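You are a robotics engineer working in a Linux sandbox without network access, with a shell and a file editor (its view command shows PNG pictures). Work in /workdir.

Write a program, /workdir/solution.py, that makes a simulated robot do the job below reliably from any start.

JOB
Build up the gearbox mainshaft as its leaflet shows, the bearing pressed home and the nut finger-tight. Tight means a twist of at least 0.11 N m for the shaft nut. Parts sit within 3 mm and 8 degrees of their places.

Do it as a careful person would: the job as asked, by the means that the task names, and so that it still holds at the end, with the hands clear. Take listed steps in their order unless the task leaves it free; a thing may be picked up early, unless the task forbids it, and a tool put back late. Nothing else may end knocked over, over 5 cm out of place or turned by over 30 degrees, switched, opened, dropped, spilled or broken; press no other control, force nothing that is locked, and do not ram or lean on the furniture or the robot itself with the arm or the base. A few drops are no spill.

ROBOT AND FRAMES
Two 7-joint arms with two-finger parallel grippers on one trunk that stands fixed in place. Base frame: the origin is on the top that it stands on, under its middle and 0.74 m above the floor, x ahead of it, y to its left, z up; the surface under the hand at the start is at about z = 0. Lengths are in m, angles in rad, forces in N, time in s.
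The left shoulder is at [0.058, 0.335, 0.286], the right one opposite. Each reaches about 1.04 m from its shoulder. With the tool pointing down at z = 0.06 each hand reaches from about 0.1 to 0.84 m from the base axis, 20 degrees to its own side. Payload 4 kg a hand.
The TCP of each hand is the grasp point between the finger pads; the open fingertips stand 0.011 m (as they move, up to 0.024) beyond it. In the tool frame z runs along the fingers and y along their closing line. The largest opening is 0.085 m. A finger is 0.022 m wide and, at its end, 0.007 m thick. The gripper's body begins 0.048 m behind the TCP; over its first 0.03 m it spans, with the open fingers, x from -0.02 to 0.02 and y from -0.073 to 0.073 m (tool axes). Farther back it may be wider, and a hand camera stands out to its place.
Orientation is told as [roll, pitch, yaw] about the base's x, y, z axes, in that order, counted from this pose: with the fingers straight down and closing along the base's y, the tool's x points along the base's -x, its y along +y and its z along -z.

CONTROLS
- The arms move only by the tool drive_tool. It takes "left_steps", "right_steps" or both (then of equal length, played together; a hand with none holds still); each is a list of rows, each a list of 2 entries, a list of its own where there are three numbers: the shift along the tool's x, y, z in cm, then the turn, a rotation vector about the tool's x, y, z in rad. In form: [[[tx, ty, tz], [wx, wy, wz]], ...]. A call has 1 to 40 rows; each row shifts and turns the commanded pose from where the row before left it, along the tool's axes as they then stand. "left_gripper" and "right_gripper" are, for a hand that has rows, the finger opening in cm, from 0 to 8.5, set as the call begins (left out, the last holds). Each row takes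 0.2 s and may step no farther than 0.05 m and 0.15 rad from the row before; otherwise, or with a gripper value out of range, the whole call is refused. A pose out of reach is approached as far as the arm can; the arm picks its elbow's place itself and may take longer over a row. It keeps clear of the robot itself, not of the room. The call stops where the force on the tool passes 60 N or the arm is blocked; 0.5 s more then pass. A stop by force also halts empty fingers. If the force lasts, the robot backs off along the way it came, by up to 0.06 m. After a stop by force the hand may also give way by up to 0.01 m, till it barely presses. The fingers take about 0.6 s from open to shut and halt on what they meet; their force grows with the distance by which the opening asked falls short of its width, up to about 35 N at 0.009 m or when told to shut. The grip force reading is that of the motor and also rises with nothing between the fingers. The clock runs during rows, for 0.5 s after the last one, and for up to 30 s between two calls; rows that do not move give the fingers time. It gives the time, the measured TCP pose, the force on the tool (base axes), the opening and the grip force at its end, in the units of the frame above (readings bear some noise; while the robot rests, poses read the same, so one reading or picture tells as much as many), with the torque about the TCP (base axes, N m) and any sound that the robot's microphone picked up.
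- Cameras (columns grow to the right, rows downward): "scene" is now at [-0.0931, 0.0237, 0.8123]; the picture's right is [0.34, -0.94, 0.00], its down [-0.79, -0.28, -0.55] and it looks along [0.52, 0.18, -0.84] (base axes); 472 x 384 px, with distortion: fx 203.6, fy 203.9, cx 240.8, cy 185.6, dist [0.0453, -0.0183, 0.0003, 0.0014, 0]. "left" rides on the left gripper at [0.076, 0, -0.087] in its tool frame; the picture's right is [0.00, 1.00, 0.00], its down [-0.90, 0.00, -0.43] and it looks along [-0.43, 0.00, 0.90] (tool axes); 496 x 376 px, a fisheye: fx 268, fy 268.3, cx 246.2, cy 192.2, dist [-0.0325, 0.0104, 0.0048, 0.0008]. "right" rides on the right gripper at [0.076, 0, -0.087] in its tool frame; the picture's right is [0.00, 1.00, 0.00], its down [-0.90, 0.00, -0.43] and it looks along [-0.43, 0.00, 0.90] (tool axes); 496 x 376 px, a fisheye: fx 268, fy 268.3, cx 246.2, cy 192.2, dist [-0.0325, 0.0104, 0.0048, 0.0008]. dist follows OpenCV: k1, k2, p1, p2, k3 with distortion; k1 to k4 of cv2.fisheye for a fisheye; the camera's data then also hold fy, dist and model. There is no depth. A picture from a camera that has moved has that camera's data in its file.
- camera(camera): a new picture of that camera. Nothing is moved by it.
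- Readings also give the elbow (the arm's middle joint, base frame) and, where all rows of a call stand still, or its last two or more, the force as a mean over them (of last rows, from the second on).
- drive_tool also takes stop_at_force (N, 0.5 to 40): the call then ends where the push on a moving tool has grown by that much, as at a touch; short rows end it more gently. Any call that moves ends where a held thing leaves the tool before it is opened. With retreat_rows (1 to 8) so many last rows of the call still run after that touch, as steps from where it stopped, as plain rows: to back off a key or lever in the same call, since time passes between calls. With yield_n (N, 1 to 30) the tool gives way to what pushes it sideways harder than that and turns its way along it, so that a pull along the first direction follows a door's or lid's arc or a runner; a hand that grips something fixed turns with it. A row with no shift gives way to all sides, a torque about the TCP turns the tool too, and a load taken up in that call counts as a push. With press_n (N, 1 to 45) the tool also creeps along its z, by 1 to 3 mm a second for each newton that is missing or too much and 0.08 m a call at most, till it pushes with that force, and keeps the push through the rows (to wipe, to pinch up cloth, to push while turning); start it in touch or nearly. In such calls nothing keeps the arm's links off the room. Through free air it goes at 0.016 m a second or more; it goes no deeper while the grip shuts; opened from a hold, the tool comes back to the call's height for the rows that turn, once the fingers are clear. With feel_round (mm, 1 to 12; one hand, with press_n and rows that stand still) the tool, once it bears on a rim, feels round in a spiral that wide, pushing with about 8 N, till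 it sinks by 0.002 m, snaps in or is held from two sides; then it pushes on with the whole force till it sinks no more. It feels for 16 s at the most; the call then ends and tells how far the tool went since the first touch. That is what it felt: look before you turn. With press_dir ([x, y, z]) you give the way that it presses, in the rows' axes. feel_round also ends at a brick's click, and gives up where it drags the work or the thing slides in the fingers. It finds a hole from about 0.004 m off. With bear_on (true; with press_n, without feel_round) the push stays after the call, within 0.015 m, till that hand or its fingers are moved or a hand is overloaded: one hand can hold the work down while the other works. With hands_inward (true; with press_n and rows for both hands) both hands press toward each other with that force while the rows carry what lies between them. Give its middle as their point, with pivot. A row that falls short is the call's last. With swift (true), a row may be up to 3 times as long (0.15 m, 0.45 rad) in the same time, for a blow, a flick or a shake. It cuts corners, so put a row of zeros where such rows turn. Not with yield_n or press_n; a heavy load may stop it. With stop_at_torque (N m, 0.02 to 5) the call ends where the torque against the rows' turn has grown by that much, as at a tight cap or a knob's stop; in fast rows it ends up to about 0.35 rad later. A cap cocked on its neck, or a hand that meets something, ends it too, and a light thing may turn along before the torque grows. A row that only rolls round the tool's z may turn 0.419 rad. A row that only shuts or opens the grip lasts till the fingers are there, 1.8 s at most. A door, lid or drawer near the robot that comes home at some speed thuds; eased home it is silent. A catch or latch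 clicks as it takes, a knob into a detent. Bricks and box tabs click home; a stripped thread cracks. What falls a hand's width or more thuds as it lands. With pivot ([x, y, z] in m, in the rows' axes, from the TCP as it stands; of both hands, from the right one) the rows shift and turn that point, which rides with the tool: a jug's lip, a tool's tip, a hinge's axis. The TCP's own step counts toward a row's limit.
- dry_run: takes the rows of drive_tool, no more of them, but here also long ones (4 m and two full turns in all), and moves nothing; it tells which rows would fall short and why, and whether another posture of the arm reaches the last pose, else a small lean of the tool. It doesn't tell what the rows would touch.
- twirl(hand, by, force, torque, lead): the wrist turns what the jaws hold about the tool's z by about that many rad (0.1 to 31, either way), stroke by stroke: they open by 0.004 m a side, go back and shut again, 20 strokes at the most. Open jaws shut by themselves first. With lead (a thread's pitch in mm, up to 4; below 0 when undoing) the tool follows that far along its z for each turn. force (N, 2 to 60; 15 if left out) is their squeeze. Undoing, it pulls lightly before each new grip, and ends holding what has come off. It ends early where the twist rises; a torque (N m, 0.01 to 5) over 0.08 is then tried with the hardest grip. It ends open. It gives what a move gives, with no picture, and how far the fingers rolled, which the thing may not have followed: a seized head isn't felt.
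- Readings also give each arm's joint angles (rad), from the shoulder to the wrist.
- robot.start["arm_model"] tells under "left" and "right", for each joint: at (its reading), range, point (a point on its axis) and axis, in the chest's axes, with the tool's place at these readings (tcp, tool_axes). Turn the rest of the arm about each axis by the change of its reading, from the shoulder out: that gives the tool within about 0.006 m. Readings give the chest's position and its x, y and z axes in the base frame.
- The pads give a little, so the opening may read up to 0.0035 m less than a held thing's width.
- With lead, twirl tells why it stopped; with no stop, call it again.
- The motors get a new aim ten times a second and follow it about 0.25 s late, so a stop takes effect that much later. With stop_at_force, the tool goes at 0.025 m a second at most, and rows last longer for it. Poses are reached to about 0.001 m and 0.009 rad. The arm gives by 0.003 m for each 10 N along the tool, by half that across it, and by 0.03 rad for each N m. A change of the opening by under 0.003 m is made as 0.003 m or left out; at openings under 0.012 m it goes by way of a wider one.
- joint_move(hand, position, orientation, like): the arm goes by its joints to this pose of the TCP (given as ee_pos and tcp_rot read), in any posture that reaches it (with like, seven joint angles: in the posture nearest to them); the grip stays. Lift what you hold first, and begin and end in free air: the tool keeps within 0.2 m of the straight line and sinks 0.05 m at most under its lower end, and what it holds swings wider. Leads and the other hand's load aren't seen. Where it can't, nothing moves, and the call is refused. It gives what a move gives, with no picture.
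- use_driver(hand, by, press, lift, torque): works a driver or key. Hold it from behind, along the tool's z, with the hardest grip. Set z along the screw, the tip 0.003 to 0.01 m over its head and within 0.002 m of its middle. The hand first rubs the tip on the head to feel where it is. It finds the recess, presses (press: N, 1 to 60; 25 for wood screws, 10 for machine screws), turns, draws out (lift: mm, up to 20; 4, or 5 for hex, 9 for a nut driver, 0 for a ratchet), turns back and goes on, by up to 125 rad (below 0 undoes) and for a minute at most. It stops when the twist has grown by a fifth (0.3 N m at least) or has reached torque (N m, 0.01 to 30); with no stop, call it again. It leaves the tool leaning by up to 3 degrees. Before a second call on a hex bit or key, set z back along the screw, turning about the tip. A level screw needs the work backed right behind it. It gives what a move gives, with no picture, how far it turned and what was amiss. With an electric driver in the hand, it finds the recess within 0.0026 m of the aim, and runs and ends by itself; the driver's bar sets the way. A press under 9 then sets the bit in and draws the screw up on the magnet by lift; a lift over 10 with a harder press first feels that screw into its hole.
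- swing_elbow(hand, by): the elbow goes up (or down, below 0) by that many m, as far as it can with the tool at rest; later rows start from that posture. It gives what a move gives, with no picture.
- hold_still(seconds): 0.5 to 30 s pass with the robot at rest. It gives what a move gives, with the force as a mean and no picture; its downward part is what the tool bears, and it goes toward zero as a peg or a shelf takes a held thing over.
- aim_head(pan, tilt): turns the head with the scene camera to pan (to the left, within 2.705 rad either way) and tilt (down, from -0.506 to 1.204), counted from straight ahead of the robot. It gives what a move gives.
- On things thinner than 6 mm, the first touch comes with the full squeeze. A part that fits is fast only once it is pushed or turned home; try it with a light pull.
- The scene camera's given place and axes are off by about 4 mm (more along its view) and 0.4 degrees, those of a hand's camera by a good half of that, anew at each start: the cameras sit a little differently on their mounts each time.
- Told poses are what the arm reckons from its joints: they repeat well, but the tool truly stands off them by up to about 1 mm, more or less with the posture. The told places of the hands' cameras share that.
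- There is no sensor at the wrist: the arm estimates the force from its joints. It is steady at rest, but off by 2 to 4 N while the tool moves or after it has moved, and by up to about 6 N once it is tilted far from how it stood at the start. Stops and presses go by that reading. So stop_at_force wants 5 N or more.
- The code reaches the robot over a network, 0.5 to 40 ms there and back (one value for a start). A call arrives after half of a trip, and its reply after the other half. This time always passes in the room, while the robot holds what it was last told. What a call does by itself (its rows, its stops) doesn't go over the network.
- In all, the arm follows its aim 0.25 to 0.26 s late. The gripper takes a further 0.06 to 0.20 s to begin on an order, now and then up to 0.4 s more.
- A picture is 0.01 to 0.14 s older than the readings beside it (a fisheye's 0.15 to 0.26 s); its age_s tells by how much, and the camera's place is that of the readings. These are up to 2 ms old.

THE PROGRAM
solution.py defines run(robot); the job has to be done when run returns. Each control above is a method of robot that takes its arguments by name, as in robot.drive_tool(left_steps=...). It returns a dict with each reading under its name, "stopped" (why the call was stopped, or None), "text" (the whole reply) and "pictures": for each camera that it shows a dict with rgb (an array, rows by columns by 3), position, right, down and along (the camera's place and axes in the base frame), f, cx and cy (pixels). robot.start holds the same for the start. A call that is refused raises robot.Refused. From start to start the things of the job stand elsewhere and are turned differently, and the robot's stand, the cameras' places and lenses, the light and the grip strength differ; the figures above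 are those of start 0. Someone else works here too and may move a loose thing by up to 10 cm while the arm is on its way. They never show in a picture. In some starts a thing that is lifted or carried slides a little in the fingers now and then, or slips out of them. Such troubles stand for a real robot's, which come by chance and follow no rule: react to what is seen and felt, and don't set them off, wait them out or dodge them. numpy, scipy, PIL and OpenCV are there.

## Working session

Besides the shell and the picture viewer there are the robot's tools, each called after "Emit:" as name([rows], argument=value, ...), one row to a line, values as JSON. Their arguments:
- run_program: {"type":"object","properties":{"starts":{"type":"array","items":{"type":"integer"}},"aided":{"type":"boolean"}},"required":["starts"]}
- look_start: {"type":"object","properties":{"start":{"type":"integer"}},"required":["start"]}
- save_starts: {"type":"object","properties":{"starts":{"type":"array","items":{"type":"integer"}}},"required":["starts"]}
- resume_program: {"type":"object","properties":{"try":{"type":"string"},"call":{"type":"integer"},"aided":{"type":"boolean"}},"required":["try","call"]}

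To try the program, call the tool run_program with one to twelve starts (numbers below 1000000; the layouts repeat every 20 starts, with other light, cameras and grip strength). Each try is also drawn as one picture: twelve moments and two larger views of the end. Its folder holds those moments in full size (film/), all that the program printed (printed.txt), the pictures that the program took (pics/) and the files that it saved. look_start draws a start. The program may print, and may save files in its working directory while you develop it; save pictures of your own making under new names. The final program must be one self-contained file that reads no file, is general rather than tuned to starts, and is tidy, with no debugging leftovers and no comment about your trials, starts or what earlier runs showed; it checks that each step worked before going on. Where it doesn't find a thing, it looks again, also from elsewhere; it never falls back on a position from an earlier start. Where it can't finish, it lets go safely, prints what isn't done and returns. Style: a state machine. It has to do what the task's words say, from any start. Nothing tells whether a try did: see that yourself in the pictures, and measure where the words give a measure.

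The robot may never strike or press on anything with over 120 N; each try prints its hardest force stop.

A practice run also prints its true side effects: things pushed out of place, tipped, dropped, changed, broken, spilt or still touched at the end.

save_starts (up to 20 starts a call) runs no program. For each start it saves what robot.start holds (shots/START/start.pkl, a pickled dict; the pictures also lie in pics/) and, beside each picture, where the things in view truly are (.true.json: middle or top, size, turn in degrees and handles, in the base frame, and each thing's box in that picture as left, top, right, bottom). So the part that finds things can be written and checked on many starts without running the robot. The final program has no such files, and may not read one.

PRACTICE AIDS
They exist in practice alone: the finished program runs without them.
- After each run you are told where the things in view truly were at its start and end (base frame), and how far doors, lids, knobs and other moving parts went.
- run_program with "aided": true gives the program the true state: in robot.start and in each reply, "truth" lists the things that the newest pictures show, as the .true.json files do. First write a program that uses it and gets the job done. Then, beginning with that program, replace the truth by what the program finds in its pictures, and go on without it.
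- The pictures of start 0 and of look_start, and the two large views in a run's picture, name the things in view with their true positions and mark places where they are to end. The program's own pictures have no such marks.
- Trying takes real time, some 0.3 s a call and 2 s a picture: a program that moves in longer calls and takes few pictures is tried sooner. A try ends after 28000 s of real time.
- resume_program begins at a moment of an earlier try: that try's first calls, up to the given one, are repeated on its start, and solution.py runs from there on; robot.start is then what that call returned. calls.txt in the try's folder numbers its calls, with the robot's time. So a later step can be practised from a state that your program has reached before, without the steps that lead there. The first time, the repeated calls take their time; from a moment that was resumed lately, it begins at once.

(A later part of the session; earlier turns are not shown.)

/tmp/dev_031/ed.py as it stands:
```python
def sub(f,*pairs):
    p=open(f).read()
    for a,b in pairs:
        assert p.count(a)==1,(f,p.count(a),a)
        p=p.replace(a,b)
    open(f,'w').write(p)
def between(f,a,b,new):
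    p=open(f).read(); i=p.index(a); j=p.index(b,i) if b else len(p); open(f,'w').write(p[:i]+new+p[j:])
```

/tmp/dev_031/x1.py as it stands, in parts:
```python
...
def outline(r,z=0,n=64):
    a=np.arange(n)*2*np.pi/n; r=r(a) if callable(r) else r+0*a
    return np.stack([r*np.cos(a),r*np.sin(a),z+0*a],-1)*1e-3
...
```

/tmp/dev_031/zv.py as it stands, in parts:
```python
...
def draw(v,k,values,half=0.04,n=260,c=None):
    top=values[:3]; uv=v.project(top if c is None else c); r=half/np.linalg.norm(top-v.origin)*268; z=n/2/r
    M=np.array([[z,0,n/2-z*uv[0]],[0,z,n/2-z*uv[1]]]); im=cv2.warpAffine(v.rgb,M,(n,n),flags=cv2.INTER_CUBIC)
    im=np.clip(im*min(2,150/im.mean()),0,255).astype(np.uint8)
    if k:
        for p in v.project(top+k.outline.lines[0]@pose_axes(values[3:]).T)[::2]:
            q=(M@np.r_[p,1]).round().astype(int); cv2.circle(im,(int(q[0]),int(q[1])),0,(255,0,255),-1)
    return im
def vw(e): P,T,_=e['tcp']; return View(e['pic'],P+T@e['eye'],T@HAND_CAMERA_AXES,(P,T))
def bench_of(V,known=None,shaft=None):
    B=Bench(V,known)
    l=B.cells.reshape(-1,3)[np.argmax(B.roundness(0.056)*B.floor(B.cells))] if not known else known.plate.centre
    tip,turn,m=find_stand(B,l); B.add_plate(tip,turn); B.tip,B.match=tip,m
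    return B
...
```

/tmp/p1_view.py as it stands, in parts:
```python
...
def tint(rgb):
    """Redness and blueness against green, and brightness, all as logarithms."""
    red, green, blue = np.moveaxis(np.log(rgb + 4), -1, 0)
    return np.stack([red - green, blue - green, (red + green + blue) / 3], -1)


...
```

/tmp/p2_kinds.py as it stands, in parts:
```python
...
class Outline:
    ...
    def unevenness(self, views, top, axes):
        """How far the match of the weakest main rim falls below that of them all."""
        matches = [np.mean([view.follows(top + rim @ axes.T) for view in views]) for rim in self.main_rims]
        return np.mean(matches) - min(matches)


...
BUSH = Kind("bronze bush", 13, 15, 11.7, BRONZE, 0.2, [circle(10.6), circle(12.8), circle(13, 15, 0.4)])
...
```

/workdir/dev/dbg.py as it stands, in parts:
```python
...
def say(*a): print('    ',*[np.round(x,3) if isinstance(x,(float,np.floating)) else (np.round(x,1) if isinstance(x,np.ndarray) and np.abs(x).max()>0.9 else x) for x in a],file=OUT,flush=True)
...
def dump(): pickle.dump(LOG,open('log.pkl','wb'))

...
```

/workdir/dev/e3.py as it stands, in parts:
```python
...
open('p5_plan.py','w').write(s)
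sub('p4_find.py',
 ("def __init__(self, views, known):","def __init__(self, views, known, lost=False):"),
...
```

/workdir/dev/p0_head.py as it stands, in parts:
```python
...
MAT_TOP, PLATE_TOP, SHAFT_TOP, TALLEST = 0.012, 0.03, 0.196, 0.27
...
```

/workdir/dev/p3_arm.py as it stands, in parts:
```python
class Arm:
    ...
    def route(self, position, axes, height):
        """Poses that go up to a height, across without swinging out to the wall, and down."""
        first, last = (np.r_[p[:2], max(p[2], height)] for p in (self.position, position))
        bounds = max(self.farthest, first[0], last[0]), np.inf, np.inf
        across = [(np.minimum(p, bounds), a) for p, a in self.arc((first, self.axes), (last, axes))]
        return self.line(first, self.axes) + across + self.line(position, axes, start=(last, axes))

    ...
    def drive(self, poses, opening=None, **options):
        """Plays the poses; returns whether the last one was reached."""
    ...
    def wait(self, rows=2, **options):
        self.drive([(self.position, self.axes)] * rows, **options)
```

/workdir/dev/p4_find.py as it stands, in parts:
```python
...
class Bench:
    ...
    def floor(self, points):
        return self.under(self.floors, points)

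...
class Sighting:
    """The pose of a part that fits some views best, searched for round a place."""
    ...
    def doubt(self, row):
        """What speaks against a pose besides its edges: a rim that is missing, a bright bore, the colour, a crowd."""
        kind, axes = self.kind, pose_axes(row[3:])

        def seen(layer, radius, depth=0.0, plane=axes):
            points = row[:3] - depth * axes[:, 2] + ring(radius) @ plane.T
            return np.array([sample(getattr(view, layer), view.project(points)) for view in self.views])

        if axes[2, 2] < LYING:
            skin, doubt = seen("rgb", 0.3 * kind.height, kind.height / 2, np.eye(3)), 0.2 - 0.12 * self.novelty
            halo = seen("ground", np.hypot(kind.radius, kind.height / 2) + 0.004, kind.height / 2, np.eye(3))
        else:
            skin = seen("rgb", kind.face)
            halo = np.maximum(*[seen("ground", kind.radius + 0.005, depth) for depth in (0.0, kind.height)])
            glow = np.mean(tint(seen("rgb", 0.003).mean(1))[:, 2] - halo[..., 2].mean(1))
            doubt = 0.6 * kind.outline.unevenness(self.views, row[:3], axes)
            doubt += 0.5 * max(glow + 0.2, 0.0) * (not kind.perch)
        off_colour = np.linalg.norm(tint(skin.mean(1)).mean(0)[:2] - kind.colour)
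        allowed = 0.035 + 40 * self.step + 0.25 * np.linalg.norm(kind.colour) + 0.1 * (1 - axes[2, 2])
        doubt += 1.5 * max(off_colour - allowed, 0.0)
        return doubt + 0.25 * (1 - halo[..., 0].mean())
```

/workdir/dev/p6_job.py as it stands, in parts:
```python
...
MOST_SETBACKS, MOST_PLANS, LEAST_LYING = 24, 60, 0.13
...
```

```bash
cd /workdir/dev; export OMP_NUM_THREADS=1 OPENBLAS_NUM_THREADS=1; cat > z19.py <<'E'
from zv import *
ims=[]
d,kind,c='038_start241',BUSH,np.array([0.27,0.212,0.038])
L=log(d); B=bench_of([vw(e) for e in L if e['state']=='survey'][:8])
for e in L:
    if e['state']=='inspect' and 'sight' in e and e['sight'][0]==kind.name and np.linalg.norm(e['sight'][1][:2]-c[:2])<0.01:
        v=vw(e); S=Sighting(kind,[v],B,c,0.012); print(round(S.merit,2),round(S.tilt,2),[(round(float(m),2),round(float(x),2)) for _,m,x in S.fits], v.origin)
        ims+=[draw(v,kind,S.values,0.05,400),draw(v,None,S.values,0.12,400)]
        g=np.uint8(255*np.clip(v.ground,0,1)); 
cv2.imwrite('/workdir/pics/m.png',np.hstack(ims)[...,::-1])
E
python z19.py; cat p1_view.py
```

```text
0.06 0.18 [(0.52, 0.47), (0.51, 0.47), (0.47, 0.41), (0.25, 0.83), (0.26, 0.6), (0.26, 0.59)] [0.2728 0.2159 0.2126]
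0.04 0.0 [(0.55, 0.52), (0.5, 0.54), (0.5, 0.53), (0.28, 0.78), (0.24, 0.6), (0.24, 0.59)] [0.2728 0.2161 0.2136]
-0.0 0.0 [(0.53, 0.53), (0.49, 0.57), (0.49, 0.56), (0.29, 0.8), (0.34, 0.6), (0.34, 0.6)] [0.2715 0.2158 0.2132]
def sample(image, pixels):
    """Reads an image at any array of (column, row); outside it reads 0."""
    flat = pixels.reshape(-1, 2).astype(np.float32)
    padded = np.concatenate([flat, np.zeros((-len(flat) % 1024, 2), np.float32)]).reshape(-1, 1024, 2)
    values = cv2.remap(image, padded, None, cv2.INTER_LINEAR).reshape((-1,) + image.shape[2:])
    return values[:len(flat)].reshape(pixels.shape[:-1] + image.shape[2:])


def blur(image, sigma):
    return cv2.GaussianBlur(image, (0, 0), sigma)


def disc(radius):
    span = np.arange(-int(radius), int(radius) + 1)
    return (np.hypot(span, span[:, None]) <= radius + 0.3).astype(np.uint8)


def largest_patch(mask):
    count, labels = cv2.connectedComponents(np.uint8(mask))
    return labels == 1 + np.argmax(np.bincount(labels.ravel(), minlength=count + 1)[1:])


def tint(rgb):
    """Redness and blueness against green, and brightness, all as logarithms."""
    red, green, blue = np.moveaxis(np.log(rgb + 4), -1, 0)
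    return np.stack([red - green, blue - green, (red + green + blue) / 3], -1)


def camera_axes(picture):
    left, _, right = np.linalg.svd(np.array([picture["right"], picture["down"], picture["along"]], float).T)
    return left @ right


class View:
    """A picture with its camera's geometry; tool is the pose of the hand that carries the camera."""

    def __init__(self, picture, origin, axes, tool=None):
        self.rgb = np.asarray(picture["rgb"], np.float32)
        self.origin, self.axes, self.tool = np.asarray(origin, float), axes, tool
        self.focus = np.float32([picture["f"], picture["fy"]])
        self.middle = np.float32([picture["cx"], picture["cy"]])
        self.lens, self.fisheye = [float(k) for k in picture["dist"]], picture["model"] == "fisheye"

    def project(self, points):
        local = (points - self.origin).astype(np.float32) @ self.axes.astype(np.float32)
        off = np.sqrt(local[..., 0] ** 2 + local[..., 1] ** 2) + 1e-9
        k = self.lens
        if self.fisheye:
            angle = np.arctan2(off, local[..., 2])
            square = angle ** 2
            radius = angle * (1 + square * (k[0] + square * (k[1] + square * (k[2] + square * k[3]))))
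        else:
            slope = np.minimum(off / np.maximum(local[..., 2], 1e-6), 1.7)
            radius = slope * (1 + slope ** 2 * (k[0] + slope ** 2 * k[1]))
        return local[..., :2] * (radius / off)[..., None] * self.focus + self.middle

    def from_hand(self):
        """The same view, told in the axes of the tool."""
        view, (position, axes) = copy(self), self.tool
        view.origin, view.axes = (self.origin - position) @ axes, axes.T @ self.axes
        return view

    def shows(self, points):
        """Whether points lie well inside the picture and not behind the open gripper."""
        inside = np.abs(self.project(points) - self.middle) < (225, 168)
        position, axes = self.tool
        eye, ray = (self.origin - position) @ axes, (points - self.origin) @ axes
        crossing = eye + ray * ((0.011 - eye[0]) / np.minimum(ray[..., :1], -1e-6))
        hidden = (crossing[..., 2] < 0.02) & (np.abs(crossing[..., 1]) > 0.027) | (crossing[..., 2] < -0.022)
        return inside.all(-1) & ~hidden

    @cached_property
    def edges(self):
        """Strength and doubled direction of the colour edges at twice the picture's size: sharp and blurred."""
        image = blur(cv2.resize(np.sqrt(self.rgb + 8), None, fx=2, fy=2, interpolation=cv2.INTER_CUBIC), 1.0)
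        across, down = cv2.Sobel(image, cv2.CV_32F, 1, 0), cv2.Sobel(image, cv2.CV_32F, 0, 1)
        xx, yy, xy = (np.einsum("ijk,ijk->ij", a, b) for a, b in ((across, across), (down, down), (across, down)))
        energy = xx + yy
        scale = 0.3 * energy + blur(energy, 4) + 6 * np.median(energy[::4, ::4]) + 1e-3
        sharp = np.dstack([xx - yy, 2 * xy]) * (EDGE_UNIT / scale[..., None])
        return np.int16(sharp), np.int16(blur(sharp, 1.6))

    def follows(self, lines, coarse=False):
        """How well each piece of these polylines runs along an edge: near 1 on one, below 0 across one."""
        pixels = 2 * self.project(lines) + 0.5
        step = np.diff(pixels, axis=-2)
        edge = sample(self.edges[coarse], pixels[..., :-1, :] + step / 2) / np.float32(EDGE_UNIT)
        x, y = step[..., 0], step[..., 1]
        return np.tanh((edge[..., 0] * (y * y - x * x) - 2 * edge[..., 1] * x * y) / (x * x + y * y + 1e-6))

    @cached_property
    def ground(self):
        """Three layers: where the picture shows bare mat or bench, where bare mat, and how bright the ground is."""
        colour = tint(blur(self.rgb, 0.8))
        red, blue, light = np.moveaxis(colour, -1, 0)
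        lit, masks = light > np.percentile(light, 75) - 1.1, []
        for guess, spread in (((red < -0.2) & (blue < 0.05), (0.13, 0.12)),
                              ((red > 0.05) & (red < 0.45) & (blue < -0.2) & (blue > -0.8), (0.12, 0.19))):
            usual = np.median(colour[guess & lit], 0) if (guess & lit).sum() > 2000 else np.full(3, 9.0)
            mask = fitting = lit & (np.hypot((red - usual[0]) / spread[0], (blue - usual[1]) / spread[1]) < 1)
            for _ in range(2):
                share = fitting.astype(np.float32)
                level = blur(light * share, 9) / (blur(share, 9) + 1e-3)
                fitting = mask & (light - level > -0.24) & (light - level < 0.2)
            fitting = cv2.morphologyEx(fitting.astype(np.uint8), cv2.MORPH_OPEN, disc(2))
            _, labels, sizes, _ = cv2.connectedComponentsWithStats(fitting, connectivity=4)
            masks.append(fitting * (sizes[labels, cv2.CC_STAT_AREA] > 1500))
        bare = np.float32(masks[0] | masks[1])
        return np.dstack([bare, masks[0], blur(light * bare, 20) / (blur(bare, 20) + 1e-3)]).astype(np.float32)
```

View /workdir/pics/m.png

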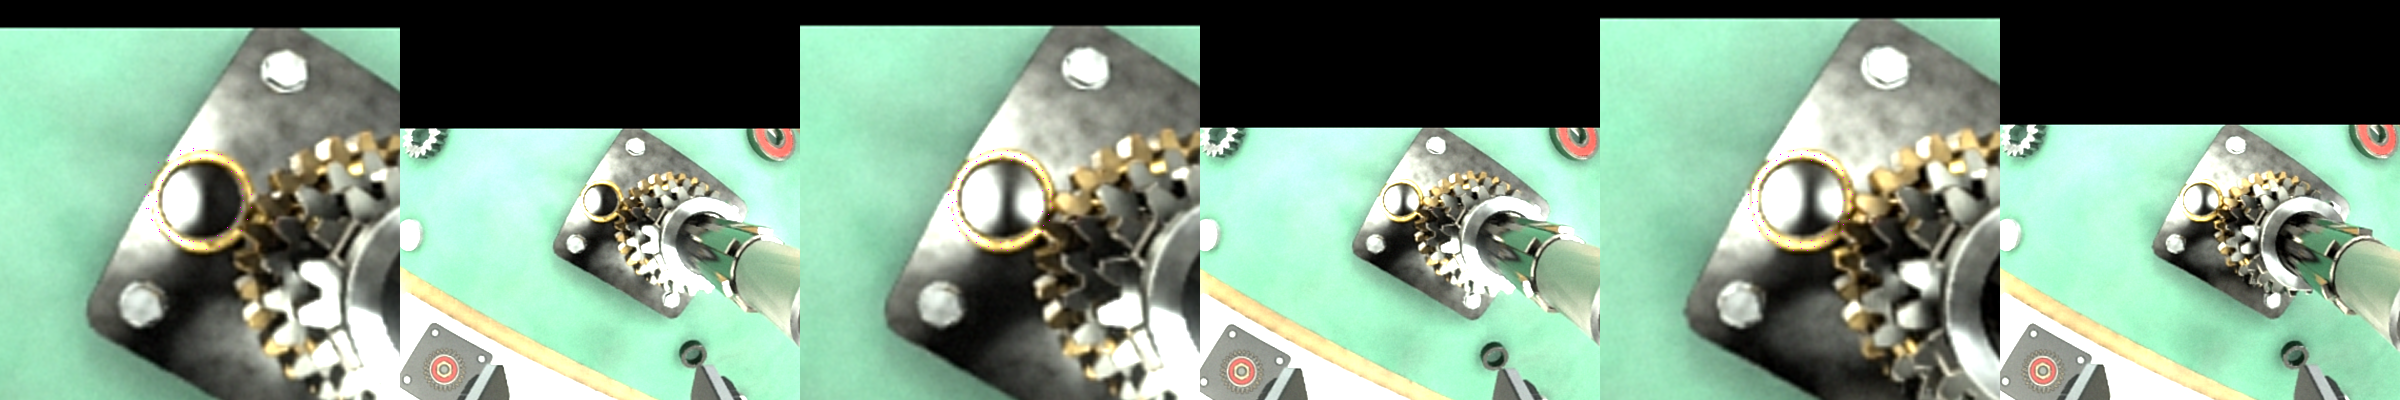

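```bash
cd /workdir/dev; export OMP_NUM_THREADS=1 OPENBLAS_NUM_THREADS=1; python - <<'E'
from ed import *
sub('p4_find.py',('''            glow = np.mean(tint(seen("rgb", 0.003).mean(1))[:, 2] - halo[..., 2].mean(1))
            doubt = 0.6 * kind.outline.unevenness(self.views, row[:3], axes)
            doubt += 0.5 * max(glow + 0.2, 0.0) * (not kind.perch)
''','''            glow = np.mean(tint(seen("rgb", 0.003).mean(1))[:, 2] - halo[..., 2].mean(1))
            doubt = 0.6 * kind.outline.unevenness(self.views, row[:3], axes)
            if self.bench.floor(row[:3]) == PLATE_TOP:
                halo = np.maximum(halo, 0.6)
            elif not kind.perch:
                doubt += 0.5 * max(glow + 0.2, 0.0)
'''))
E
python z19.py; grep -n -B1 -A3 "left the tool" ../runs/038_start241/calls.txt | tail -12 | cut -c1-200; awk '$0 ~ /67[0-3]\.[0-9] s/' ../runs/038_start241/calls.txt | cut -c1-160; sed -n 1,5p ../runs/038_start241/calls.txt | cut -c1-200; cat t_hang.py | head -30
```

```text
0.35 0.0 [(0.52, 0.17), (0.51, 0.16), (0.47, 0.17), (0.25, 0.27), (0.26, 0.6), (0.26, 0.59)] [0.2728 0.2159 0.2126]
0.4 0.0 [(0.55, 0.15), (0.5, 0.18), (0.5, 0.18), (0.28, 0.16), (0.24, 0.6), (0.24, 0.59)] [0.2728 0.2161 0.2136]
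0.39 0.0 [(0.53, 0.13), (0.49, 0.16), (0.49, 0.15), (0.29, 0.15), (0.34, 0.6), (0.34, 0.6)] [0.2715 0.2158 0.2132]
396 670.7 s drive_tool
397 671.6 s drive_tool
1 1.3 s aim_head
2 1.3 s camera
3 5.2 s drive_tool
4 10.8 s drive_tool
5 11.8 s aim_head

class Odd(Job):
    """Lets parts go just on the shaft's tip."""
    done = set()
    def thread(self):
        rnd = np.random.default_rng(int(1e5 * abs(self.shaft[0] + self.heading)) + self.step)
        if self.step in self.done or not (self.kind in SPLINED or self.step >= 10 or rnd.random() < 0.35): return super().thread()
        self.done.add(self.step); self.felt_home = False
        turn = rnd.uniform(0.2, 0.8) * (self.kind in SPLINED)
        shift = np.r_[rnd.normal(size=2) * 0.0006, 0]
        self.arm.move(*self.pose_on_shaft(SHAFT_TOP + 0.008, shift, turn), 0.02)
        self.arm.feel(*self.pose_on_shaft(SHAFT_TOP + rnd.uniform(-0.004, 0.004), shift, turn))
        print('LET GO', self.kind.name, round(turn, 2)); say('LET GO', turn)
        return self.release


def run(robot):
    try:
        Odd(robot).run()
    finally:
        dump()
```

```bash
cd /workdir/dev; cat t_throw.py; cat build.sh; ls t_*.py; cat t_drop.py 2>/dev/null | head -40
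```

```text
_options = grasp_options
MODE = {'lay': True}
def grasp_options(part):
    o = _options(part)
    if MODE['lay'] and not part.lying and part.kind is not UPTURNED:
        return [x for x in o if abs(Hold.after_closing(part, x[0], x[1]).tilt - 1.0) < 0.05] or o
    return o


class Odd(Job):
    """Lays parts on their sides, then sees whether they are recovered."""
    def __init__(self, robot):
        super().__init__(robot)
        self.rnd = np.random.default_rng(int(abs(robot.start['pictures']['scene']['f'] * 1e4)) % 100000)
        self.todo = [12, 4, 4, int(self.rnd.choice([11, 8, 1]))]; self.step = 12

    def aim(self):
        print('RECOVERED', self.kind.name, self.setbacks); spot = self.stand_on_mat(); MODE['lay'] = True
        if not self.todo: return self.finish
        same = self.todo[0] == self.step
        self.step, self.setbacks, self.doubted, self.handled = self.todo.pop(0), 0, [], False
        if spot is not None:
            near = self.bench.around(spot, self.part.kind.radius); self.bench.clutter[near] = 1; self.bench.heights[near] = 0.05
        if same and spot is not None:
            self.part = self.part.stood_at(spot); return self.inspect
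        return self.choose

    def set_down(self):
        arm, hold = self.arm, self.hold
        if not MODE['lay'] or abs(hold.tilt - 1.0) > 0.1 or hold.kind is UPTURNED or self.part.lying: return super().set_down()
        cl = Clearance(self.bench, self.shaft); plans = []
        for _ in range(600):
            spot = self.mat + np.r_[self.rnd.uniform(-0.16, 0.16), self.rnd.uniform(-0.3, 0.3), 0]; spot[2] = self.bench.floor(spot + ring(0.03)).max()
            if self.bench.under(cl.maps[..., 0], spot + np.vstack([ring(0.01), ring(hold.kind.radius + 0.004)])).max() > 0 or np.linalg.norm((spot - arm.shoulder)[:2]) < 0.15: continue
            ax = tool_axes(self.rnd.uniform(0, 6.28), hold.tilt - hold.kind.lying_tilt)
            p = spot + (hold.kind.radius + 0.001) * UP - ax @ (hold.top + hold.foot) / 2
            if cl.cost(p[None], ax[None], hold.kind.opening)[0] < 4: plans.append((arm, [(p + 0.04 * UP, ax), (p, ax)]))
        plan = self.first_playable(cl, plans)
        if not plan: return super().set_down()
        self.travel(cl, *plan[1][0]); arm.feel(*plan[1][1])
        arm.wait(4, opening=hold.kind.opening); self.hold = None; MODE['lay'] = False; self.setbacks = 0; self.doubted = []
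        arm.move(arm.position - 0.07 * arm.axes[:, 2], arm.axes, 0.015)
        arm.look(); t = nearest(self.kind.name, arm.position)
        print('THROWN', self.kind.name, t and (t['centre'], t['tilt'])); say('THROWN', t and (t['centre'], t['tilt']))
        return self.survey

    def finish(self):
        self.park(self.arm); print('test over')


def run(robot):
    try:
        Odd(robot).run()
    finally:
        dump()
#!/bin/bash
cd /workdir/dev
if [ "$1" = final ]; then
  cat p0_head.py p1_view.py p2_kinds.py p4_find.py p3_arm.py p5_plan.py p6_job.py | grep -v '#DBG' | sed 's/^#FIN//' > ../solution.py
else
  cat p0_head.py dbg.py p1_view.py p2_kinds.py p4_find.py p3_arm.py p5_plan.py p6_job.py $1 > ../solution.py
fi
python3 -m py_compile ../solution.py && wc -l ../solution.py; python3 -m pyflakes ../solution.py 2>/dev/null
t_data.py
t_dry.py
t_feel.py
t_hang.py
t_look.py
t_mech.py
t_nut.py
t_nut2.py
t_odd.py
t_survey.py
t_throw.py
t_under.py
```

```bash
cd /workdir/runs; for d in $(ls | awk -F_ '$1>=15'); do h=$(grep -c "^class Odd" $d/solution.py); s=$(grep -c "slipped out" $d/printed.txt); n=$(grep -c "Not done" $d/printed.txt); echo "${d%%_*} $h $s $n $d"; done | awk '{k=$1" harness="$2; S[k]+=$3; N[k]++; F[k]+=$4; if($4>0) L[k]=L[k]" "$5} END{for(k in S) print k, "starts",N[k],"slips",S[k],"notdone",F[k],L[k]}' | sort; head -30 ../dev/t_odd.py
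```

```text
015 harness=0 starts 1 slips 0 notdone 0 
016 harness=0 starts 1 slips 0 notdone 0 
017 harness=0 starts 1 slips 0 notdone 0 
018 harness=0 starts 8 slips 9 notdone 4  018_start60 018_start61 018_start63 018_start64
019 harness=0 starts 6 slips 5 notdone 1  019_start82
020 harness=0 starts 6 slips 0 notdone 0 
021 harness=0 starts 1 slips 0 notdone 0 
022 harness=0 starts 12 slips 0 notdone 0 
023 harness=0 starts 8 slips 4 notdone 0 
024 harness=0 starts 7 slips 4 notdone 0 
025 harness=0 starts 7 slips 4 notdone 0 
026 harness=0 starts 1 slips 0 notdone 0 
027 harness=0 starts 1 slips 0 notdone 0 
028 harness=1 starts 6 slips 4 notdone 3  028_start180 028_start186 028_start189
029 harness=0 starts 7 slips 10 notdone 0 
030 harness=1 starts 7 slips 12 notdone 3  030_start186 030_start187 030_start194
031 harness=1 starts 7 slips 3 notdone 1  031_start183
032 harness=0 starts 7 slips 5 notdone 0 
033 harness=0 starts 7 slips 5 notdone 0 
034 harness=0 starts 1 slips 0 notdone 0 
035 harness=1 starts 6 slips 3 notdone 6  035_start221 035_start223 035_start226 035_start228 035_start230 035_start235
036 harness=1 starts 6 slips 5 notdone 1  036_start230
037 harness=0 starts 7 slips 11 notdone 1  037_start230
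038 harness=0 starts 6 slips 12 notdone 2  038_start241 038_start249


class Fake:
    pass


def run(robot):
    job = Job(robot); JOB[0] = job
    rnd = np.random.default_rng(int(abs(robot.start['pictures']['scene']['f'] * 1e4)) % 100000)
    try:
        job.find_mat(); NOW['state'] = 'survey0'; job.survey()
        truth = {}
        for e in LOG:
            for t in e['truth']: truth[t['name'], tuple(np.round(t['centre'], 2))] = t
        KN = {k.name: k for k in KINDS}
        parts = [t for t in truth.values() if t['name'] in KN and t['tilt'] < 3 and job.bench.off_mat(np.array(t['centre'])) < 0 and min(np.linalg.norm((t['centre'] - a.shoulder)[:2]) for a in job.arms) > 0.24]
        seen, todo = set(), []
        for t in parts:
            if t['name'] not in seen or t['name'] == 'bronze bush': seen.add(t['name']); todo.append(t)
        corners = list(rnd.permutation(4)); placed = []
        for t in todo:
            k = KN[t['name']]; job.step = [s[0] for s in STEPS].index(k)
            mode = {DOUBLE: rnd.choice(['lie', 'flip']), NUT: 'lie', SLEEVE: 'lie', BUSH: rnd.choice(['lie', 'lie', 'plate']), GOLDEN: rnd.choice(['flip', 'edge']), BLACK: rnd.choice(['flip', 'edge']), COLLAR: rnd.choice(['plate', 'edge']), BEARING: rnd.choice(['plate', 'edge', 'lie']), SMALL: rnd.choice(['plate', 'flip', 'lie'])}[k]
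            if mode in ('plate', 'edge') and not corners: continue
            c = np.array(t['centre']); top = c + UP * k.height / 2
            part = Fake(); part.kind, part.centre = k, c
            cl = Clearance(job.bench, job.shaft, part)
            tilt = {'lie': 0.8, 'flip': 1.0}.get(mode, 0.0)
            heads = np.radians(t['yaw']) + np.arange(12) * np.pi / 6 + (np.pi / 6 if k is NUT else 0) * 0
            if k is NUT: heads = heads[::2]
```

```bash
cd /workdir/dev; cat > t_drop.py <<'E'

class Odd(Job):
    """Lets parts go at a random point of the carry."""
    done = set()
    def travel(self, clearance, position, axes, **options):
        rnd = np.random.default_rng(int(1e6 * abs(self.arm.position[0])) + self.step)
        if not self.hold or self.step in self.done: return super().travel(clearance, position, axes, **options)
        self.done.add(self.step)
        if rnd.random() > 0.6: return super().travel(clearance, position, axes, **options)
        poses = clearance.route(self.arm, position, axes)
        self.arm.drive(poses[:rnd.integers(2, len(poses) + 1)])
        self.arm.wait(3, opening=self.kind.opening); self.arm.wait(opening=0.0)
        say('DROPPED at', self.arm.position); self.drop = self.kind.name
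        return False

    def setback(self, why, state):
        say("SETBACK", why); self.setbacks += 1
        return state if self.setbacks <= MOST_SETBACKS else self.give_up

    def next_step(self):
        if self.setbacks: print(self.step, self.kind.name[:9], 'x', self.setbacks, end='; ')
        return super().next_step()


def run(robot):
    try:
        Odd(robot).run()
    finally:
        dump()
E
./build.sh t_drop.py
```

```text
1534 ../solution.py
```

Emit:
run_program(starts=[251,252,253,254,255,256], aided=true)

```text
start 251: the program ran to its end; ended at 898 s after 467 calls; force stops 0; side effects: none; picture: runs/039_start251/film.png
truly, at the start (base frame, m): thrust collar middle [0.317, 0.472, 0.015], turned -99.0 degrees; bronze bush middle [0.145, 0.19, 0.008], turned 67.0 degrees; large golden gear middle [0.305, 0.559, 0.013], turned -84.0 degrees; thrust collar middle [0.41, 0.423, 0.022], turned -90.0 degrees; double sliding gear middle [0.268, 0.095, 0.029], turned -12.0 degrees; thrust collar middle [0.361, 0.029, 0.015], turned -84.0 degrees; bronze bush middle [0.28, 0.031, 0.02], turned 52.0 degrees; black gear middle [0.411, 0.15, 0.019], turned -103.0 degrees; small splined gear middle [0.211, 0.224, 0.019], turned 71.0 degrees; thrust collar middle [0.41, 0.016, 0.022], turned -88.0 degrees; seal sleeve middle [0.283, 0.366, 0.017], turned 114.0 degrees; ball bearing middle [0.36, 0.365, 0.018], turned 94.0 degrees; shaft nut middle [0.086, 0.247, 0.006], turned -144.0 degrees; spark plug middle [0.437, 0.592, 0.048], turned -90.0 degrees; dowel pin middle [0.437, 0.63, 0.021], turned -90.0 degrees; burnt armature middle [0.39, -0.104, 0.06], turned -90.0 degrees
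truly, at the end (base frame, m): thrust collar middle [0.314, 0.25, 0.061], turned -47.0 degrees; bronze bush middle [0.145, 0.19, 0.008], turned 67.0 degrees; large golden gear middle [0.305, 0.552, 0.007], turned -85.0 degrees; thrust collar middle [0.41, 0.423, 0.022], turned -90.0 degrees; double sliding gear middle [0.268, 0.095, 0.029], turned -12.0 degrees; thrust collar middle [0.361, 0.029, 0.015], turned -84.0 degrees; bronze bush middle [0.304, 0.292, 0.043], turned 94.0 degrees; black gear middle [0.411, 0.15, 0.019], turned -103.0 degrees; small splined gear middle [0.211, 0.224, 0.019], turned 71.0 degrees; thrust collar middle [0.41, 0.016, 0.022], turned -88.0 degrees; ball bearing middle [0.36, 0.365, 0.018], turned 94.0 degrees; shaft nut middle [0.086, 0.247, 0.006], turned -144.0 degrees; starter case middle [0.305, -0.335, 0.071], turned -90.0 degrees; new armature middle [0.39, -0.176, 0.06], turned -90.0 degrees; starter motor leaflet middle [0.609, -0.335, 0.133], turned -90.0 degrees; burnt armature middle [0.39, -0.104, 0.06], turned -90.0 degrees
0 thrust co x 3; Not done: bronze bush, large golden gear, thrust collar, double sliding gear, thrust collar, bronze bush, black gear, small splined gear, thrust collar, ball bearing, seal sleeve, shaft nut

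start 252: the program ran to its end; ended at 1218 s after 774 calls; force stops 0; side effects: none; picture: runs/039_start252/film.png
truly, at the start (base frame, m): thrust collar middle [0.346, 0.478, 0.015], turned -69.0 degrees; bronze bush middle [0.404, 0.159, 0.02], turned 8.0 degrees; large golden gear middle [0.51, 0.232, 0.015], turned 141.0 degrees; thrust collar middle [0.46, 0.423, 0.022], turned -90.0 degrees; double sliding gear middle [0.277, 0.395, 0.029], turned 119.0 degrees; thrust collar middle [0.46, 0.077, 0.022], turned -90.0 degrees; bronze bush middle [0.201, 0.242, 0.013], turned 35.0 degrees; black gear middle [0.53, -0.017, 0.007], turned 170.0 degrees; small splined gear middle [0.266, 0.293, 0.019], turned 46.0 degrees; thrust collar middle [0.423, 0.015, 0.015], turned -91.0 degrees; seal sleeve middle [0.455, 0.139, 0.017], turned 54.0 degrees; ball bearing middle [0.377, 0.365, 0.018], turned 18.0 degrees; shaft nut middle [0.26, 0.205, 0.018], turned 59.0 degrees; spark plug middle [0.487, 0.592, 0.048], turned -90.0 degrees; burnt armature middle [0.44, -0.104, 0.06], turned -90.0 degrees; dowel pin middle [0.487, 0.63, 0.021], turned -90.0 degrees
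truly, at the end (base frame, m): thrust collar middle [0.365, 0.249, 0.061], turned 50.0 degrees; bronze bush middle [0.372, 0.615, 0.013], turned -91.0 degrees; large golden gear middle [0.365, 0.251, 0.071], turned 42.0 degrees; thrust collar middle [0.46, 0.423, 0.022], turned -90.0 degrees; double sliding gear middle [0.365, 0.25, 0.102], turned 28.0 degrees; thrust collar middle [0.365, 0.25, 0.122], turned -151.0 degrees; black gear middle [0.53, -0.017, 0.007], turned 170.0 degrees; small splined gear middle [0.266, 0.293, 0.019], turned 46.0 degrees; thrust collar middle [0.365, 0.25, 0.082], turned -132.0 degrees; seal sleeve middle [0.455, 0.139, 0.017], turned 54.0 degrees; ball bearing middle [0.377, 0.365, 0.018], turned 18.0 degrees; shaft nut middle [0.26, 0.205, 0.018], turned 59.0 degrees; starter case middle [0.355, -0.335, 0.071], turned -90.0 degrees; new armature middle [0.44, -0.176, 0.06], turned -90.0 degrees; starter motor leaflet middle [0.659, -0.335, 0.133], turned -90.0 degrees; burnt armature middle [0.44, -0.104, 0.06], turned -90.0 degrees
0 thrust co x 1; 1 bronze bu x 2; 2 large gol x 1; 4 double sl x 4; Not done: bronze bush, black gear, small splined gear, thrust collar, ball bearing, seal sleeve, shaft nut

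start 253: the program ran to its end; ended at 2411 s after 1266 calls; force stops 0; side effects: ms pinion was dropped, not set down; ms gear was dropped, not set down; ms bearing was dropped, not set down; ms slider was dropped, not set down; ms gear was dropped, not set down; picture: runs/039_start253/film.png
truly, at the start (base frame, m): thrust collar middle [0.343, 0.455, 0.015], turned -86.0 degrees; bronze bush middle [0.205, 0.265, 0.02], turned -150.0 degrees; large golden gear middle [0.344, 0.358, 0.019], turned 108.0 degrees; thrust collar middle [0.41, 0.423, 0.022], turned -90.0 degrees; double sliding gear middle [0.436, 0.197, 0.029], turned 134.0 degrees; thrust collar middle [0.355, 0.015, 0.015], turned -82.0 degrees; bronze bush middle [0.258, 0.395, 0.02], turned 20.0 degrees; black gear middle [0.476, -0.028, 0.007], turned 49.0 degrees; small splined gear middle [0.244, 0.052, 0.019], turned 98.0 degrees; thrust collar middle [0.312, 0.076, 0.015], turned -82.0 degrees; seal sleeve middle [0.209, 0.176, 0.017], turned -69.0 degrees; ball bearing middle [0.149, 0.126, 0.012], turned 111.0 degrees; shaft nut middle [0.279, 0.128, 0.018], turned 6.0 degrees; spark plug middle [0.437, 0.592, 0.048], turned -90.0 degrees; carrier nut middle [0.36, 0.58, 0.006], turned -90.0 degrees; dowel pin middle [0.437, 0.63, 0.021], turned -90.0 degrees
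truly, at the end (base frame, m): large golden gear middle [0.315, 0.25, 0.071], turned 146.0 degrees; thrust collar middle [0.315, 0.25, 0.082], turned -89.0 degrees; double sliding gear middle [0.315, 0.25, 0.102], turned -148.0 degrees; black gear middle [0.316, 0.25, 0.132], turned -113.0 degrees; small splined gear middle [0.315, 0.25, 0.147], turned 89.0 degrees; thrust collar middle [0.315, 0.25, 0.157], turned 129.0 degrees; seal sleeve middle [0.315, 0.251, 0.178], turned -166.0 degrees; ball bearing middle [0.315, 0.25, 0.167], turned -77.0 degrees; shaft nut middle [0.315, 0.25, 0.188], turned -60.0 degrees; starter case middle [0.305, -0.335, 0.071], turned -90.0 degrees; starter motor leaflet middle [0.609, -0.335, 0.133], turned -90.0 degrees; new armature middle [0.39, -0.176, 0.06], turned -90.0 degrees; cam carrier middle [0.302, 0.703, 0.009], turned -76.0 degrees; cam carrier middle [0.299, 0.685, 0.009], turned -77.0 degrees; blue inlet camshaft middle [0.402, 1.035, 0.034], turned -90.0 degrees; burnt armature middle [0.39, -0.104, 0.06], turned -90.0 degrees
0 thrust co x 1; 1 bronze bu x 1; 2 large gol x 2; 4 double sl x 4; 5 thrust co x 1; 6 bronze bu x 2; 7 black gea x 2; 8 small spl x 3; 9 thrust co x 12; 10 ball bear x 1; 11 seal slee x 2; The mainshaft is built up.

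start 254: the program ran to its end; ended at 10461 s after 1383 calls; force stops 0; side effects: none; picture: runs/039_start254/film.png
truly, at the start (base frame, m): thrust collar middle [0.36, 0.485, 0.022], turned -87.0 degrees; bronze bush middle [0.224, 0.415, 0.02], turned 180.0 degrees; large golden gear middle [0.291, 0.435, 0.019], turned -8.0 degrees; thrust collar middle [0.333, 0.352, 0.015], turned -56.0 degrees; double sliding gear middle [0.272, 0.088, 0.029], turned 67.0 degrees; thrust collar middle [0.353, 0.143, 0.015], turned -103.0 degrees; bronze bush middle [0.376, 0.222, 0.02], turned 129.0 degrees; black gear middle [0.121, 0.242, 0.019], turned 70.0 degrees; small splined gear middle [0.082, 0.045, 0.007], turned -4.0 degrees; thrust collar middle [0.36, 0.015, 0.022], turned -90.0 degrees; seal sleeve middle [0.42, 0.309, 0.005], turned 122.0 degrees; ball bearing middle [0.204, 0.347, 0.018], turned 92.0 degrees; shaft nut middle [0.148, 0.08, 0.018], turned -107.0 degrees; burnt armature middle [0.34, -0.104, 0.06], turned -90.0 degrees; spark plug middle [0.387, 0.592, 0.048], turned -90.0 degrees; new armature middle [0.34, -0.176, 0.06], turned -90.0 degrees
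truly, at the end (base frame, m): large golden gear middle [0.264, 0.251, 0.071], turned -41.0 degrees; double sliding gear middle [0.265, 0.251, 0.102], turned 150.0 degrees; thrust collar middle [0.265, 0.251, 0.082], turned -56.0 degrees; black gear middle [0.265, 0.252, 0.132], turned -8.0 degrees; small splined gear middle [0.265, 0.251, 0.147], turned -149.0 degrees; thrust collar middle [0.265, 0.251, 0.157], turned -142.0 degrees; seal sleeve middle [0.265, 0.251, 0.178], turned -57.0 degrees; ball bearing middle [0.265, 0.25, 0.167], turned 15.0 degrees; shaft nut middle [0.265, 0.251, 0.188], turned -22.0 degrees; starter motor leaflet middle [0.559, -0.335, 0.133], turned -90.0 degrees; new armature middle [0.34, -0.176, 0.06], turned -90.0 degrees; starter case middle [0.255, -0.335, 0.071], turned -90.0 degrees; cam carrier middle [0.255, 0.69, 0.009], turned -90.0 degrees; cylinder head leaflet middle [0.559, 0.83, 0.133], turned -90.0 degrees; burnt armature middle [0.34, -0.104, 0.06], turned -90.0 degrees; dowel pin middle [0.387, 0.668, 0.021], turned -90.0 degrees
0 thrust co x 2; 1 bronze bu x 2; 5 thrust co x 1; 7 black gea x 1; 8 small spl x 1; 9 thrust co x 1; 10 ball bear x 3; 11 seal slee x 1; Not done: shaft nut

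start 255: the program ran to its end; ended at 1755 s after 972 calls; force stops 0; side effects: ms bearing was dropped, not set down; ms gear was dropped, not set down; ms slider was dropped, not set down; picture: runs/039_start255/film.png
truly, at the start (base frame, m): thrust collar middle [0.356, 0.608, 0.015], turned -94.0 degrees; bronze bush middle [0.15, 0.604, 0.008], turned -135.0 degrees; large golden gear middle [0.197, 0.708, 0.007], turned 23.0 degrees; thrust collar middle [0.371, 0.553, 0.015], turned -56.0 degrees; double sliding gear middle [0.146, 0.454, 0.022], turned 71.0 degrees; thrust collar middle [0.359, 0.251, 0.015], turned -99.0 degrees; bronze bush middle [0.35, 0.306, 0.02], turned -120.0 degrees; black gear middle [0.421, 0.417, 0.019], turned -31.0 degrees; small splined gear middle [0.465, 0.135, 0.007], turned 26.0 degrees; thrust collar middle [0.356, 0.187, 0.015], turned -84.0 degrees; seal sleeve middle [0.479, 0.238, 0.005], turned 94.0 degrees; ball bearing middle [0.295, 0.571, 0.018], turned 81.0 degrees; shaft nut middle [0.266, 0.313, 0.018], turned 44.0 degrees; burnt armature middle [0.39, 0.046, 0.06], turned -90.0 degrees; new armature middle [0.39, -0.026, 0.06], turned -90.0 degrees; gearbox mainshaft middle [0.315, 0.4, 0.104], turned -90.0 degrees
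truly, at the end (base frame, m): large golden gear middle [0.314, 0.401, 0.071], turned -27.0 degrees; double sliding gear middle [0.315, 0.4, 0.102], turned -90.0 degrees; black gear middle [0.315, 0.4, 0.132], turned -43.0 degrees; small splined gear middle [0.315, 0.4, 0.147], turned 29.0 degrees; thrust collar middle [0.315, 0.4, 0.082], turned -73.0 degrees; seal sleeve middle [0.315, 0.4, 0.178], turned -152.0 degrees; ball bearing middle [0.315, 0.4, 0.167], turned -91.0 degrees; shaft nut middle [0.315, 0.4, 0.188], turned 59.0 degrees; new armature middle [0.39, -0.026, 0.06], turned -90.0 degrees; starter case middle [0.305, -0.185, 0.071], turned -90.0 degrees; cam carrier middle [0.305, 0.84, 0.009], turned -90.0 degrees; burnt armature middle [0.39, 0.046, 0.06], turned -90.0 degrees; cam carrier middle [0.305, 0.788, 0.009], turned -90.0 degrees; carrier nut middle [0.19, 0.78, 0.006], turned -90.0 degrees; starter motor leaflet middle [0.609, -0.185, 0.133], turned -90.0 degrees; carrier nut middle [0.214, 0.747, 0.006], turned -80.0 degrees
0 thrust co x 1; 1 bronze bu x 3; 2 large gol x 1; 3 thrust co x 1; 4 double sl x 3; 6 bronze bu x 2; 9 thrust co x 1; 10 ball bear x 2; 11 seal slee x 1; 12 shaft nut x 2; The mainshaft is built up.

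start 256: the program ran to its end; ended at 1667 s after 933 calls; force stops 0; side effects: none; picture: runs/039_start256/film.png
truly, at the start (base frame, m): thrust collar middle [0.36, 0.485, 0.022], turned -90.0 degrees; bronze bush middle [0.173, 0.292, 0.02], turned -108.0 degrees; large golden gear middle [0.131, 0.45, 0.019], turned 145.0 degrees; thrust collar middle [0.3, 0.378, 0.015], turned -85.0 degrees; double sliding gear middle [0.256, 0.461, 0.029], turned 99.0 degrees; thrust collar middle [0.309, 0.13, 0.015], turned -120.0 degrees; bronze bush middle [0.408, -0.02, 0.008], turned 125.0 degrees; black gear middle [0.279, 0.045, 0.019], turned -173.0 degrees; small splined gear middle [0.168, 0.139, 0.019], turned -50.0 degrees; thrust collar middle [0.36, 0.015, 0.022], turned -90.0 degrees; seal sleeve middle [0.178, -0.017, 0.017], turned 148.0 degrees; ball bearing middle [0.361, 0.326, 0.018], turned -100.0 degrees; shaft nut middle [0.158, 0.049, 0.018], turned -86.0 degrees; burnt armature middle [0.34, -0.104, 0.06], turned -90.0 degrees; new armature middle [0.34, -0.176, 0.06], turned -90.0 degrees; gearbox mainshaft middle [0.265, 0.25, 0.104], turned -90.0 degrees
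truly, at the end (base frame, m): large golden gear middle [0.265, 0.251, 0.071], turned 38.0 degrees; double sliding gear middle [0.265, 0.25, 0.102], turned 30.0 degrees; thrust collar middle [0.264, 0.25, 0.082], turned 106.0 degrees; black gear middle [0.265, 0.249, 0.132], turned 178.0 degrees; small splined gear middle [0.265, 0.25, 0.147], turned -91.0 degrees; thrust collar middle [0.264, 0.25, 0.157], turned 150.0 degrees; seal sleeve middle [0.265, 0.25, 0.178], turned -21.0 degrees; ball bearing middle [0.265, 0.25, 0.167], turned -104.0 degrees; shaft nut middle [0.265, 0.25, 0.188], turned -1.0 degrees; starter motor leaflet middle [0.559, -0.335, 0.133], turned -90.0 degrees; new armature middle [0.34, -0.176, 0.06], turned -90.0 degrees; starter case middle [0.255, -0.335, 0.071], turned -90.0 degrees; cam carrier middle [0.255, 0.69, 0.009], turned -90.0 degrees; cylinder head leaflet middle [0.558, 0.83, 0.133], turned -90.0 degrees; blue inlet camshaft middle [0.352, 1.035, 0.034], turned -90.0 degrees; burnt armature middle [0.34, -0.104, 0.06], turned -90.0 degrees
0 thrust co x 1; 1 bronze bu x 2; 2 large gol x 1; 3 thrust co x 1; 4 double sl x 1; 5 thrust co x 2; 6 bronze bu x 2; 8 small spl x 1; 11 seal slee x 2; 12 shaft nut x 2; The mainshaft is built up.
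```

```bash
cd /workdir; grep -v SLID runs/039_start254/debug.txt | awk '/12 shaft/{f=1} f' | cut -c1-170 | head -60;  grep -v SLID runs/039_start254/debug.txt | awk '/12 shaft/{f=1} f' | wc -l; tail -8 runs/039_start254/debug.txt | cut -c1-170
```

```text
[12 shaft nut] choose t=1303 real=1285 pic=156 mem=442
     candidates [0.53, 0.22, 0.17, 0.16, 0.15]
[12 shaft nut] inspect t=1303 real=1290 pic=156 mem=442
     grasp left [0.148 0.081 0.04 ] heading -0.88 tilt 0.0  lean 0.0 cost 2.3
     from [0.202 0.135 0.076] cost 0.0 effort 1.165
     look merit 0.55 [0.148 0.08  0.02 ] tilt 16 err [0.5 0.2 2.1] true tilt 0
[12 shaft nut] approach t=1312 real=1295 pic=157 mem=442
     grasp left [0.146 0.075 0.042] heading -1.9 tilt 0.0  lean 0.28 cost 2.6
     hover merit 0.58 [0.148 0.079 0.018] tilt 0 err [-0.1 -1.2 -0.3] true tilt 0
     grasp left [0.148 0.079 0.04 ] heading -1.94 tilt 0.0  lean 0.0 cost 2.3
     hover merit 0.64 [0.148 0.08  0.018] tilt 0 err [-0.  -0.5  0.1] true tilt 0
     grasp left [0.148 0.08  0.041] heading -1.87 tilt 0.0  lean 0.0 cost 2.3
[12 shaft nut] take t=1317 real=1301 pic=159 mem=442
     closed 0.022 off [ 0.212  0.383 -0.521] hold [ 0.4  0.  16.5] 0.002
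[12 shaft nut] aim t=1326 real=1306 pic=159 mem=442
     ! [0.149 0.081 0.215] stopped in row 3 (left hand): the held thing left the tool; the commanded pose is now the measured one ['heard: thud']
     DROPPED at [0.148 0.081 0.215]
[12 shaft nut] recover t=1330 real=1308 pic=159 mem=442
     SETBACK slipped out of the fingers
[12 shaft nut] survey t=1331 real=1309 pic=159 mem=442
     stand [0.267 0.248 0.196] 0.02 0.56 [0.256 0.252 0.   ] [0.271 0.139]
[12 shaft nut] choose t=1361 real=1331 pic=167 mem=457
     candidates [0.41, (0.19, 0.5), (0.1, 0.5), (0.06, 0.5), (0.05, 0.5)]
[12 shaft nut] inspect t=1361 real=1338 pic=167 mem=457
     tried 2
     grasp left [0.088 0.228 0.03 ] heading -1.21 tilt -0.6  lean 0.6 cost 11.6
     from [0.151 0.183 0.05 ] cost 0.0 effort 3.715
     look merit 0.52 [0.085 0.233 0.006] tilt 0 err [ 1.2 -1.9 -0.2] true tilt 180
[12 shaft nut] approach t=1386 real=1350 pic=168 mem=457
     grasp left [0.088 0.226 0.03 ] heading -1.21 tilt -0.6  lean 0.6 cost 11.4
     hover merit 0.55 [0.085 0.233 0.006] tilt 0 err [ 1.2 -1.8 -0.5] true tilt 180
     grasp left [0.088 0.226 0.03 ] heading -1.23 tilt -0.6  lean 0.6 cost 11.5
[12 shaft nut] take t=1393 real=1355 pic=169 mem=457
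     closed 0.022 off [-0.086 -0.348 -0.282] hold [ 3.9 -0.  20.1] -0.599
[12 shaft nut] set_down t=1403 real=1360 pic=169 mem=457
     set down [0.18  0.092 0.012]
[12 shaft nut] inspect t=1414 real=1367 pic=169 mem=470
     grasp left [0.18  0.092 0.04 ] heading -1.05 tilt 0.0  lean 0.0 cost 2.3
     from [0.104 0.092 0.076] cost 0.0 effort 1.067
     look merit 0.54 [0.18  0.092 0.017] tilt 0 err [-0.3 -0.6 -1.1] true tilt 180
[12 shaft nut] approach t=1418 real=1371 pic=170 mem=470
     grasp left [0.18  0.092 0.039] heading 0.01 tilt 0.0  lean 0.0 cost 2.3
     hover merit 0.67 [0.18  0.092 0.017] tilt 0 err [-0.4 -0.6 -0.9] true tilt 180
     grasp left [0.18  0.092 0.04 ] heading -0.0 tilt 0.0  lean 0.0 cost 2.3
[12 shaft nut] take t=1420 real=1374 pic=171 mem=470
     closed 0.022 off [-0.219 -0.064 -0.25 ] hold [ 0.3 -0.  16.8] -0.002
[12 shaft nut] aim t=1430 real=1379 pic=171 mem=470
     tip [0.101 0.865 0.008] 0.42
     hand 0.52 change [-0.4 -0.6 -0.2] [-0.1  1.5] true-new [0.4 1.1 0. ] tilt 180
[12 shaft nut] thread t=1434 real=1385 pic=173 mem=470
     foot at 189.2 of 192.0 nudge [0. 0. 0.] 0.0
[12 shaft nut] tighten t=1438 real=1388 pic=173 mem=470
     ! [0.266 0.251 0.21 ] stopped in row 3 (left hand): it sank and bears again, or is held from two sides; the commanded pose is now the measured one []
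     felt round -0.5 stopped in row 3 (left hand): it sank and bears again, or is held from two sides; the commanded pose is now the measured one
     twirl 9.006 -1.4 [-0.4 -0.8]  (0.183, 143.0)
     twirl 0.0 9.2 [ 0.5 -0.2] the grip shut on nothing (0.183, 142.0)
     SETBACK does not come tight
[12 shaft nut] jog t=1490 real=1477 pic=173 mem=470
     jog 0.189 0.11 0.025 ('TRUE foot', 0.183, 'OK', 180, 143.0)
[12 shaft nut] tighten t=1496 real=1480 pic=173 mem=470
390
     twirl 9.006 0.2 [-0.  -1.2]  (0.183, 86.0)
     twirl 9.006 -0.6 [ 0.3 -0.8]  (0.183, -70.0)
     twirl 9.006 -0.4 [ 0.4 -0.3]  (0.183, 134.0)
     twirl 9.006 -0.8 [ 0.5 -1.2]  (0.183, -22.0)
     SETBACK does not come tight
[12 shaft nut] give_up t=10444 real=12395 pic=173 mem=470
     unwind left [0.277 0.852 0.379] [1.731, -0.702, 2.566, 0.691, 0.375, 1.82, -0.134]
     unwound [0.277 0.851 0.38 ] [-1.119, 0.656, 0.164, 0.689, -0.099, 1.798, 0.054] None
```

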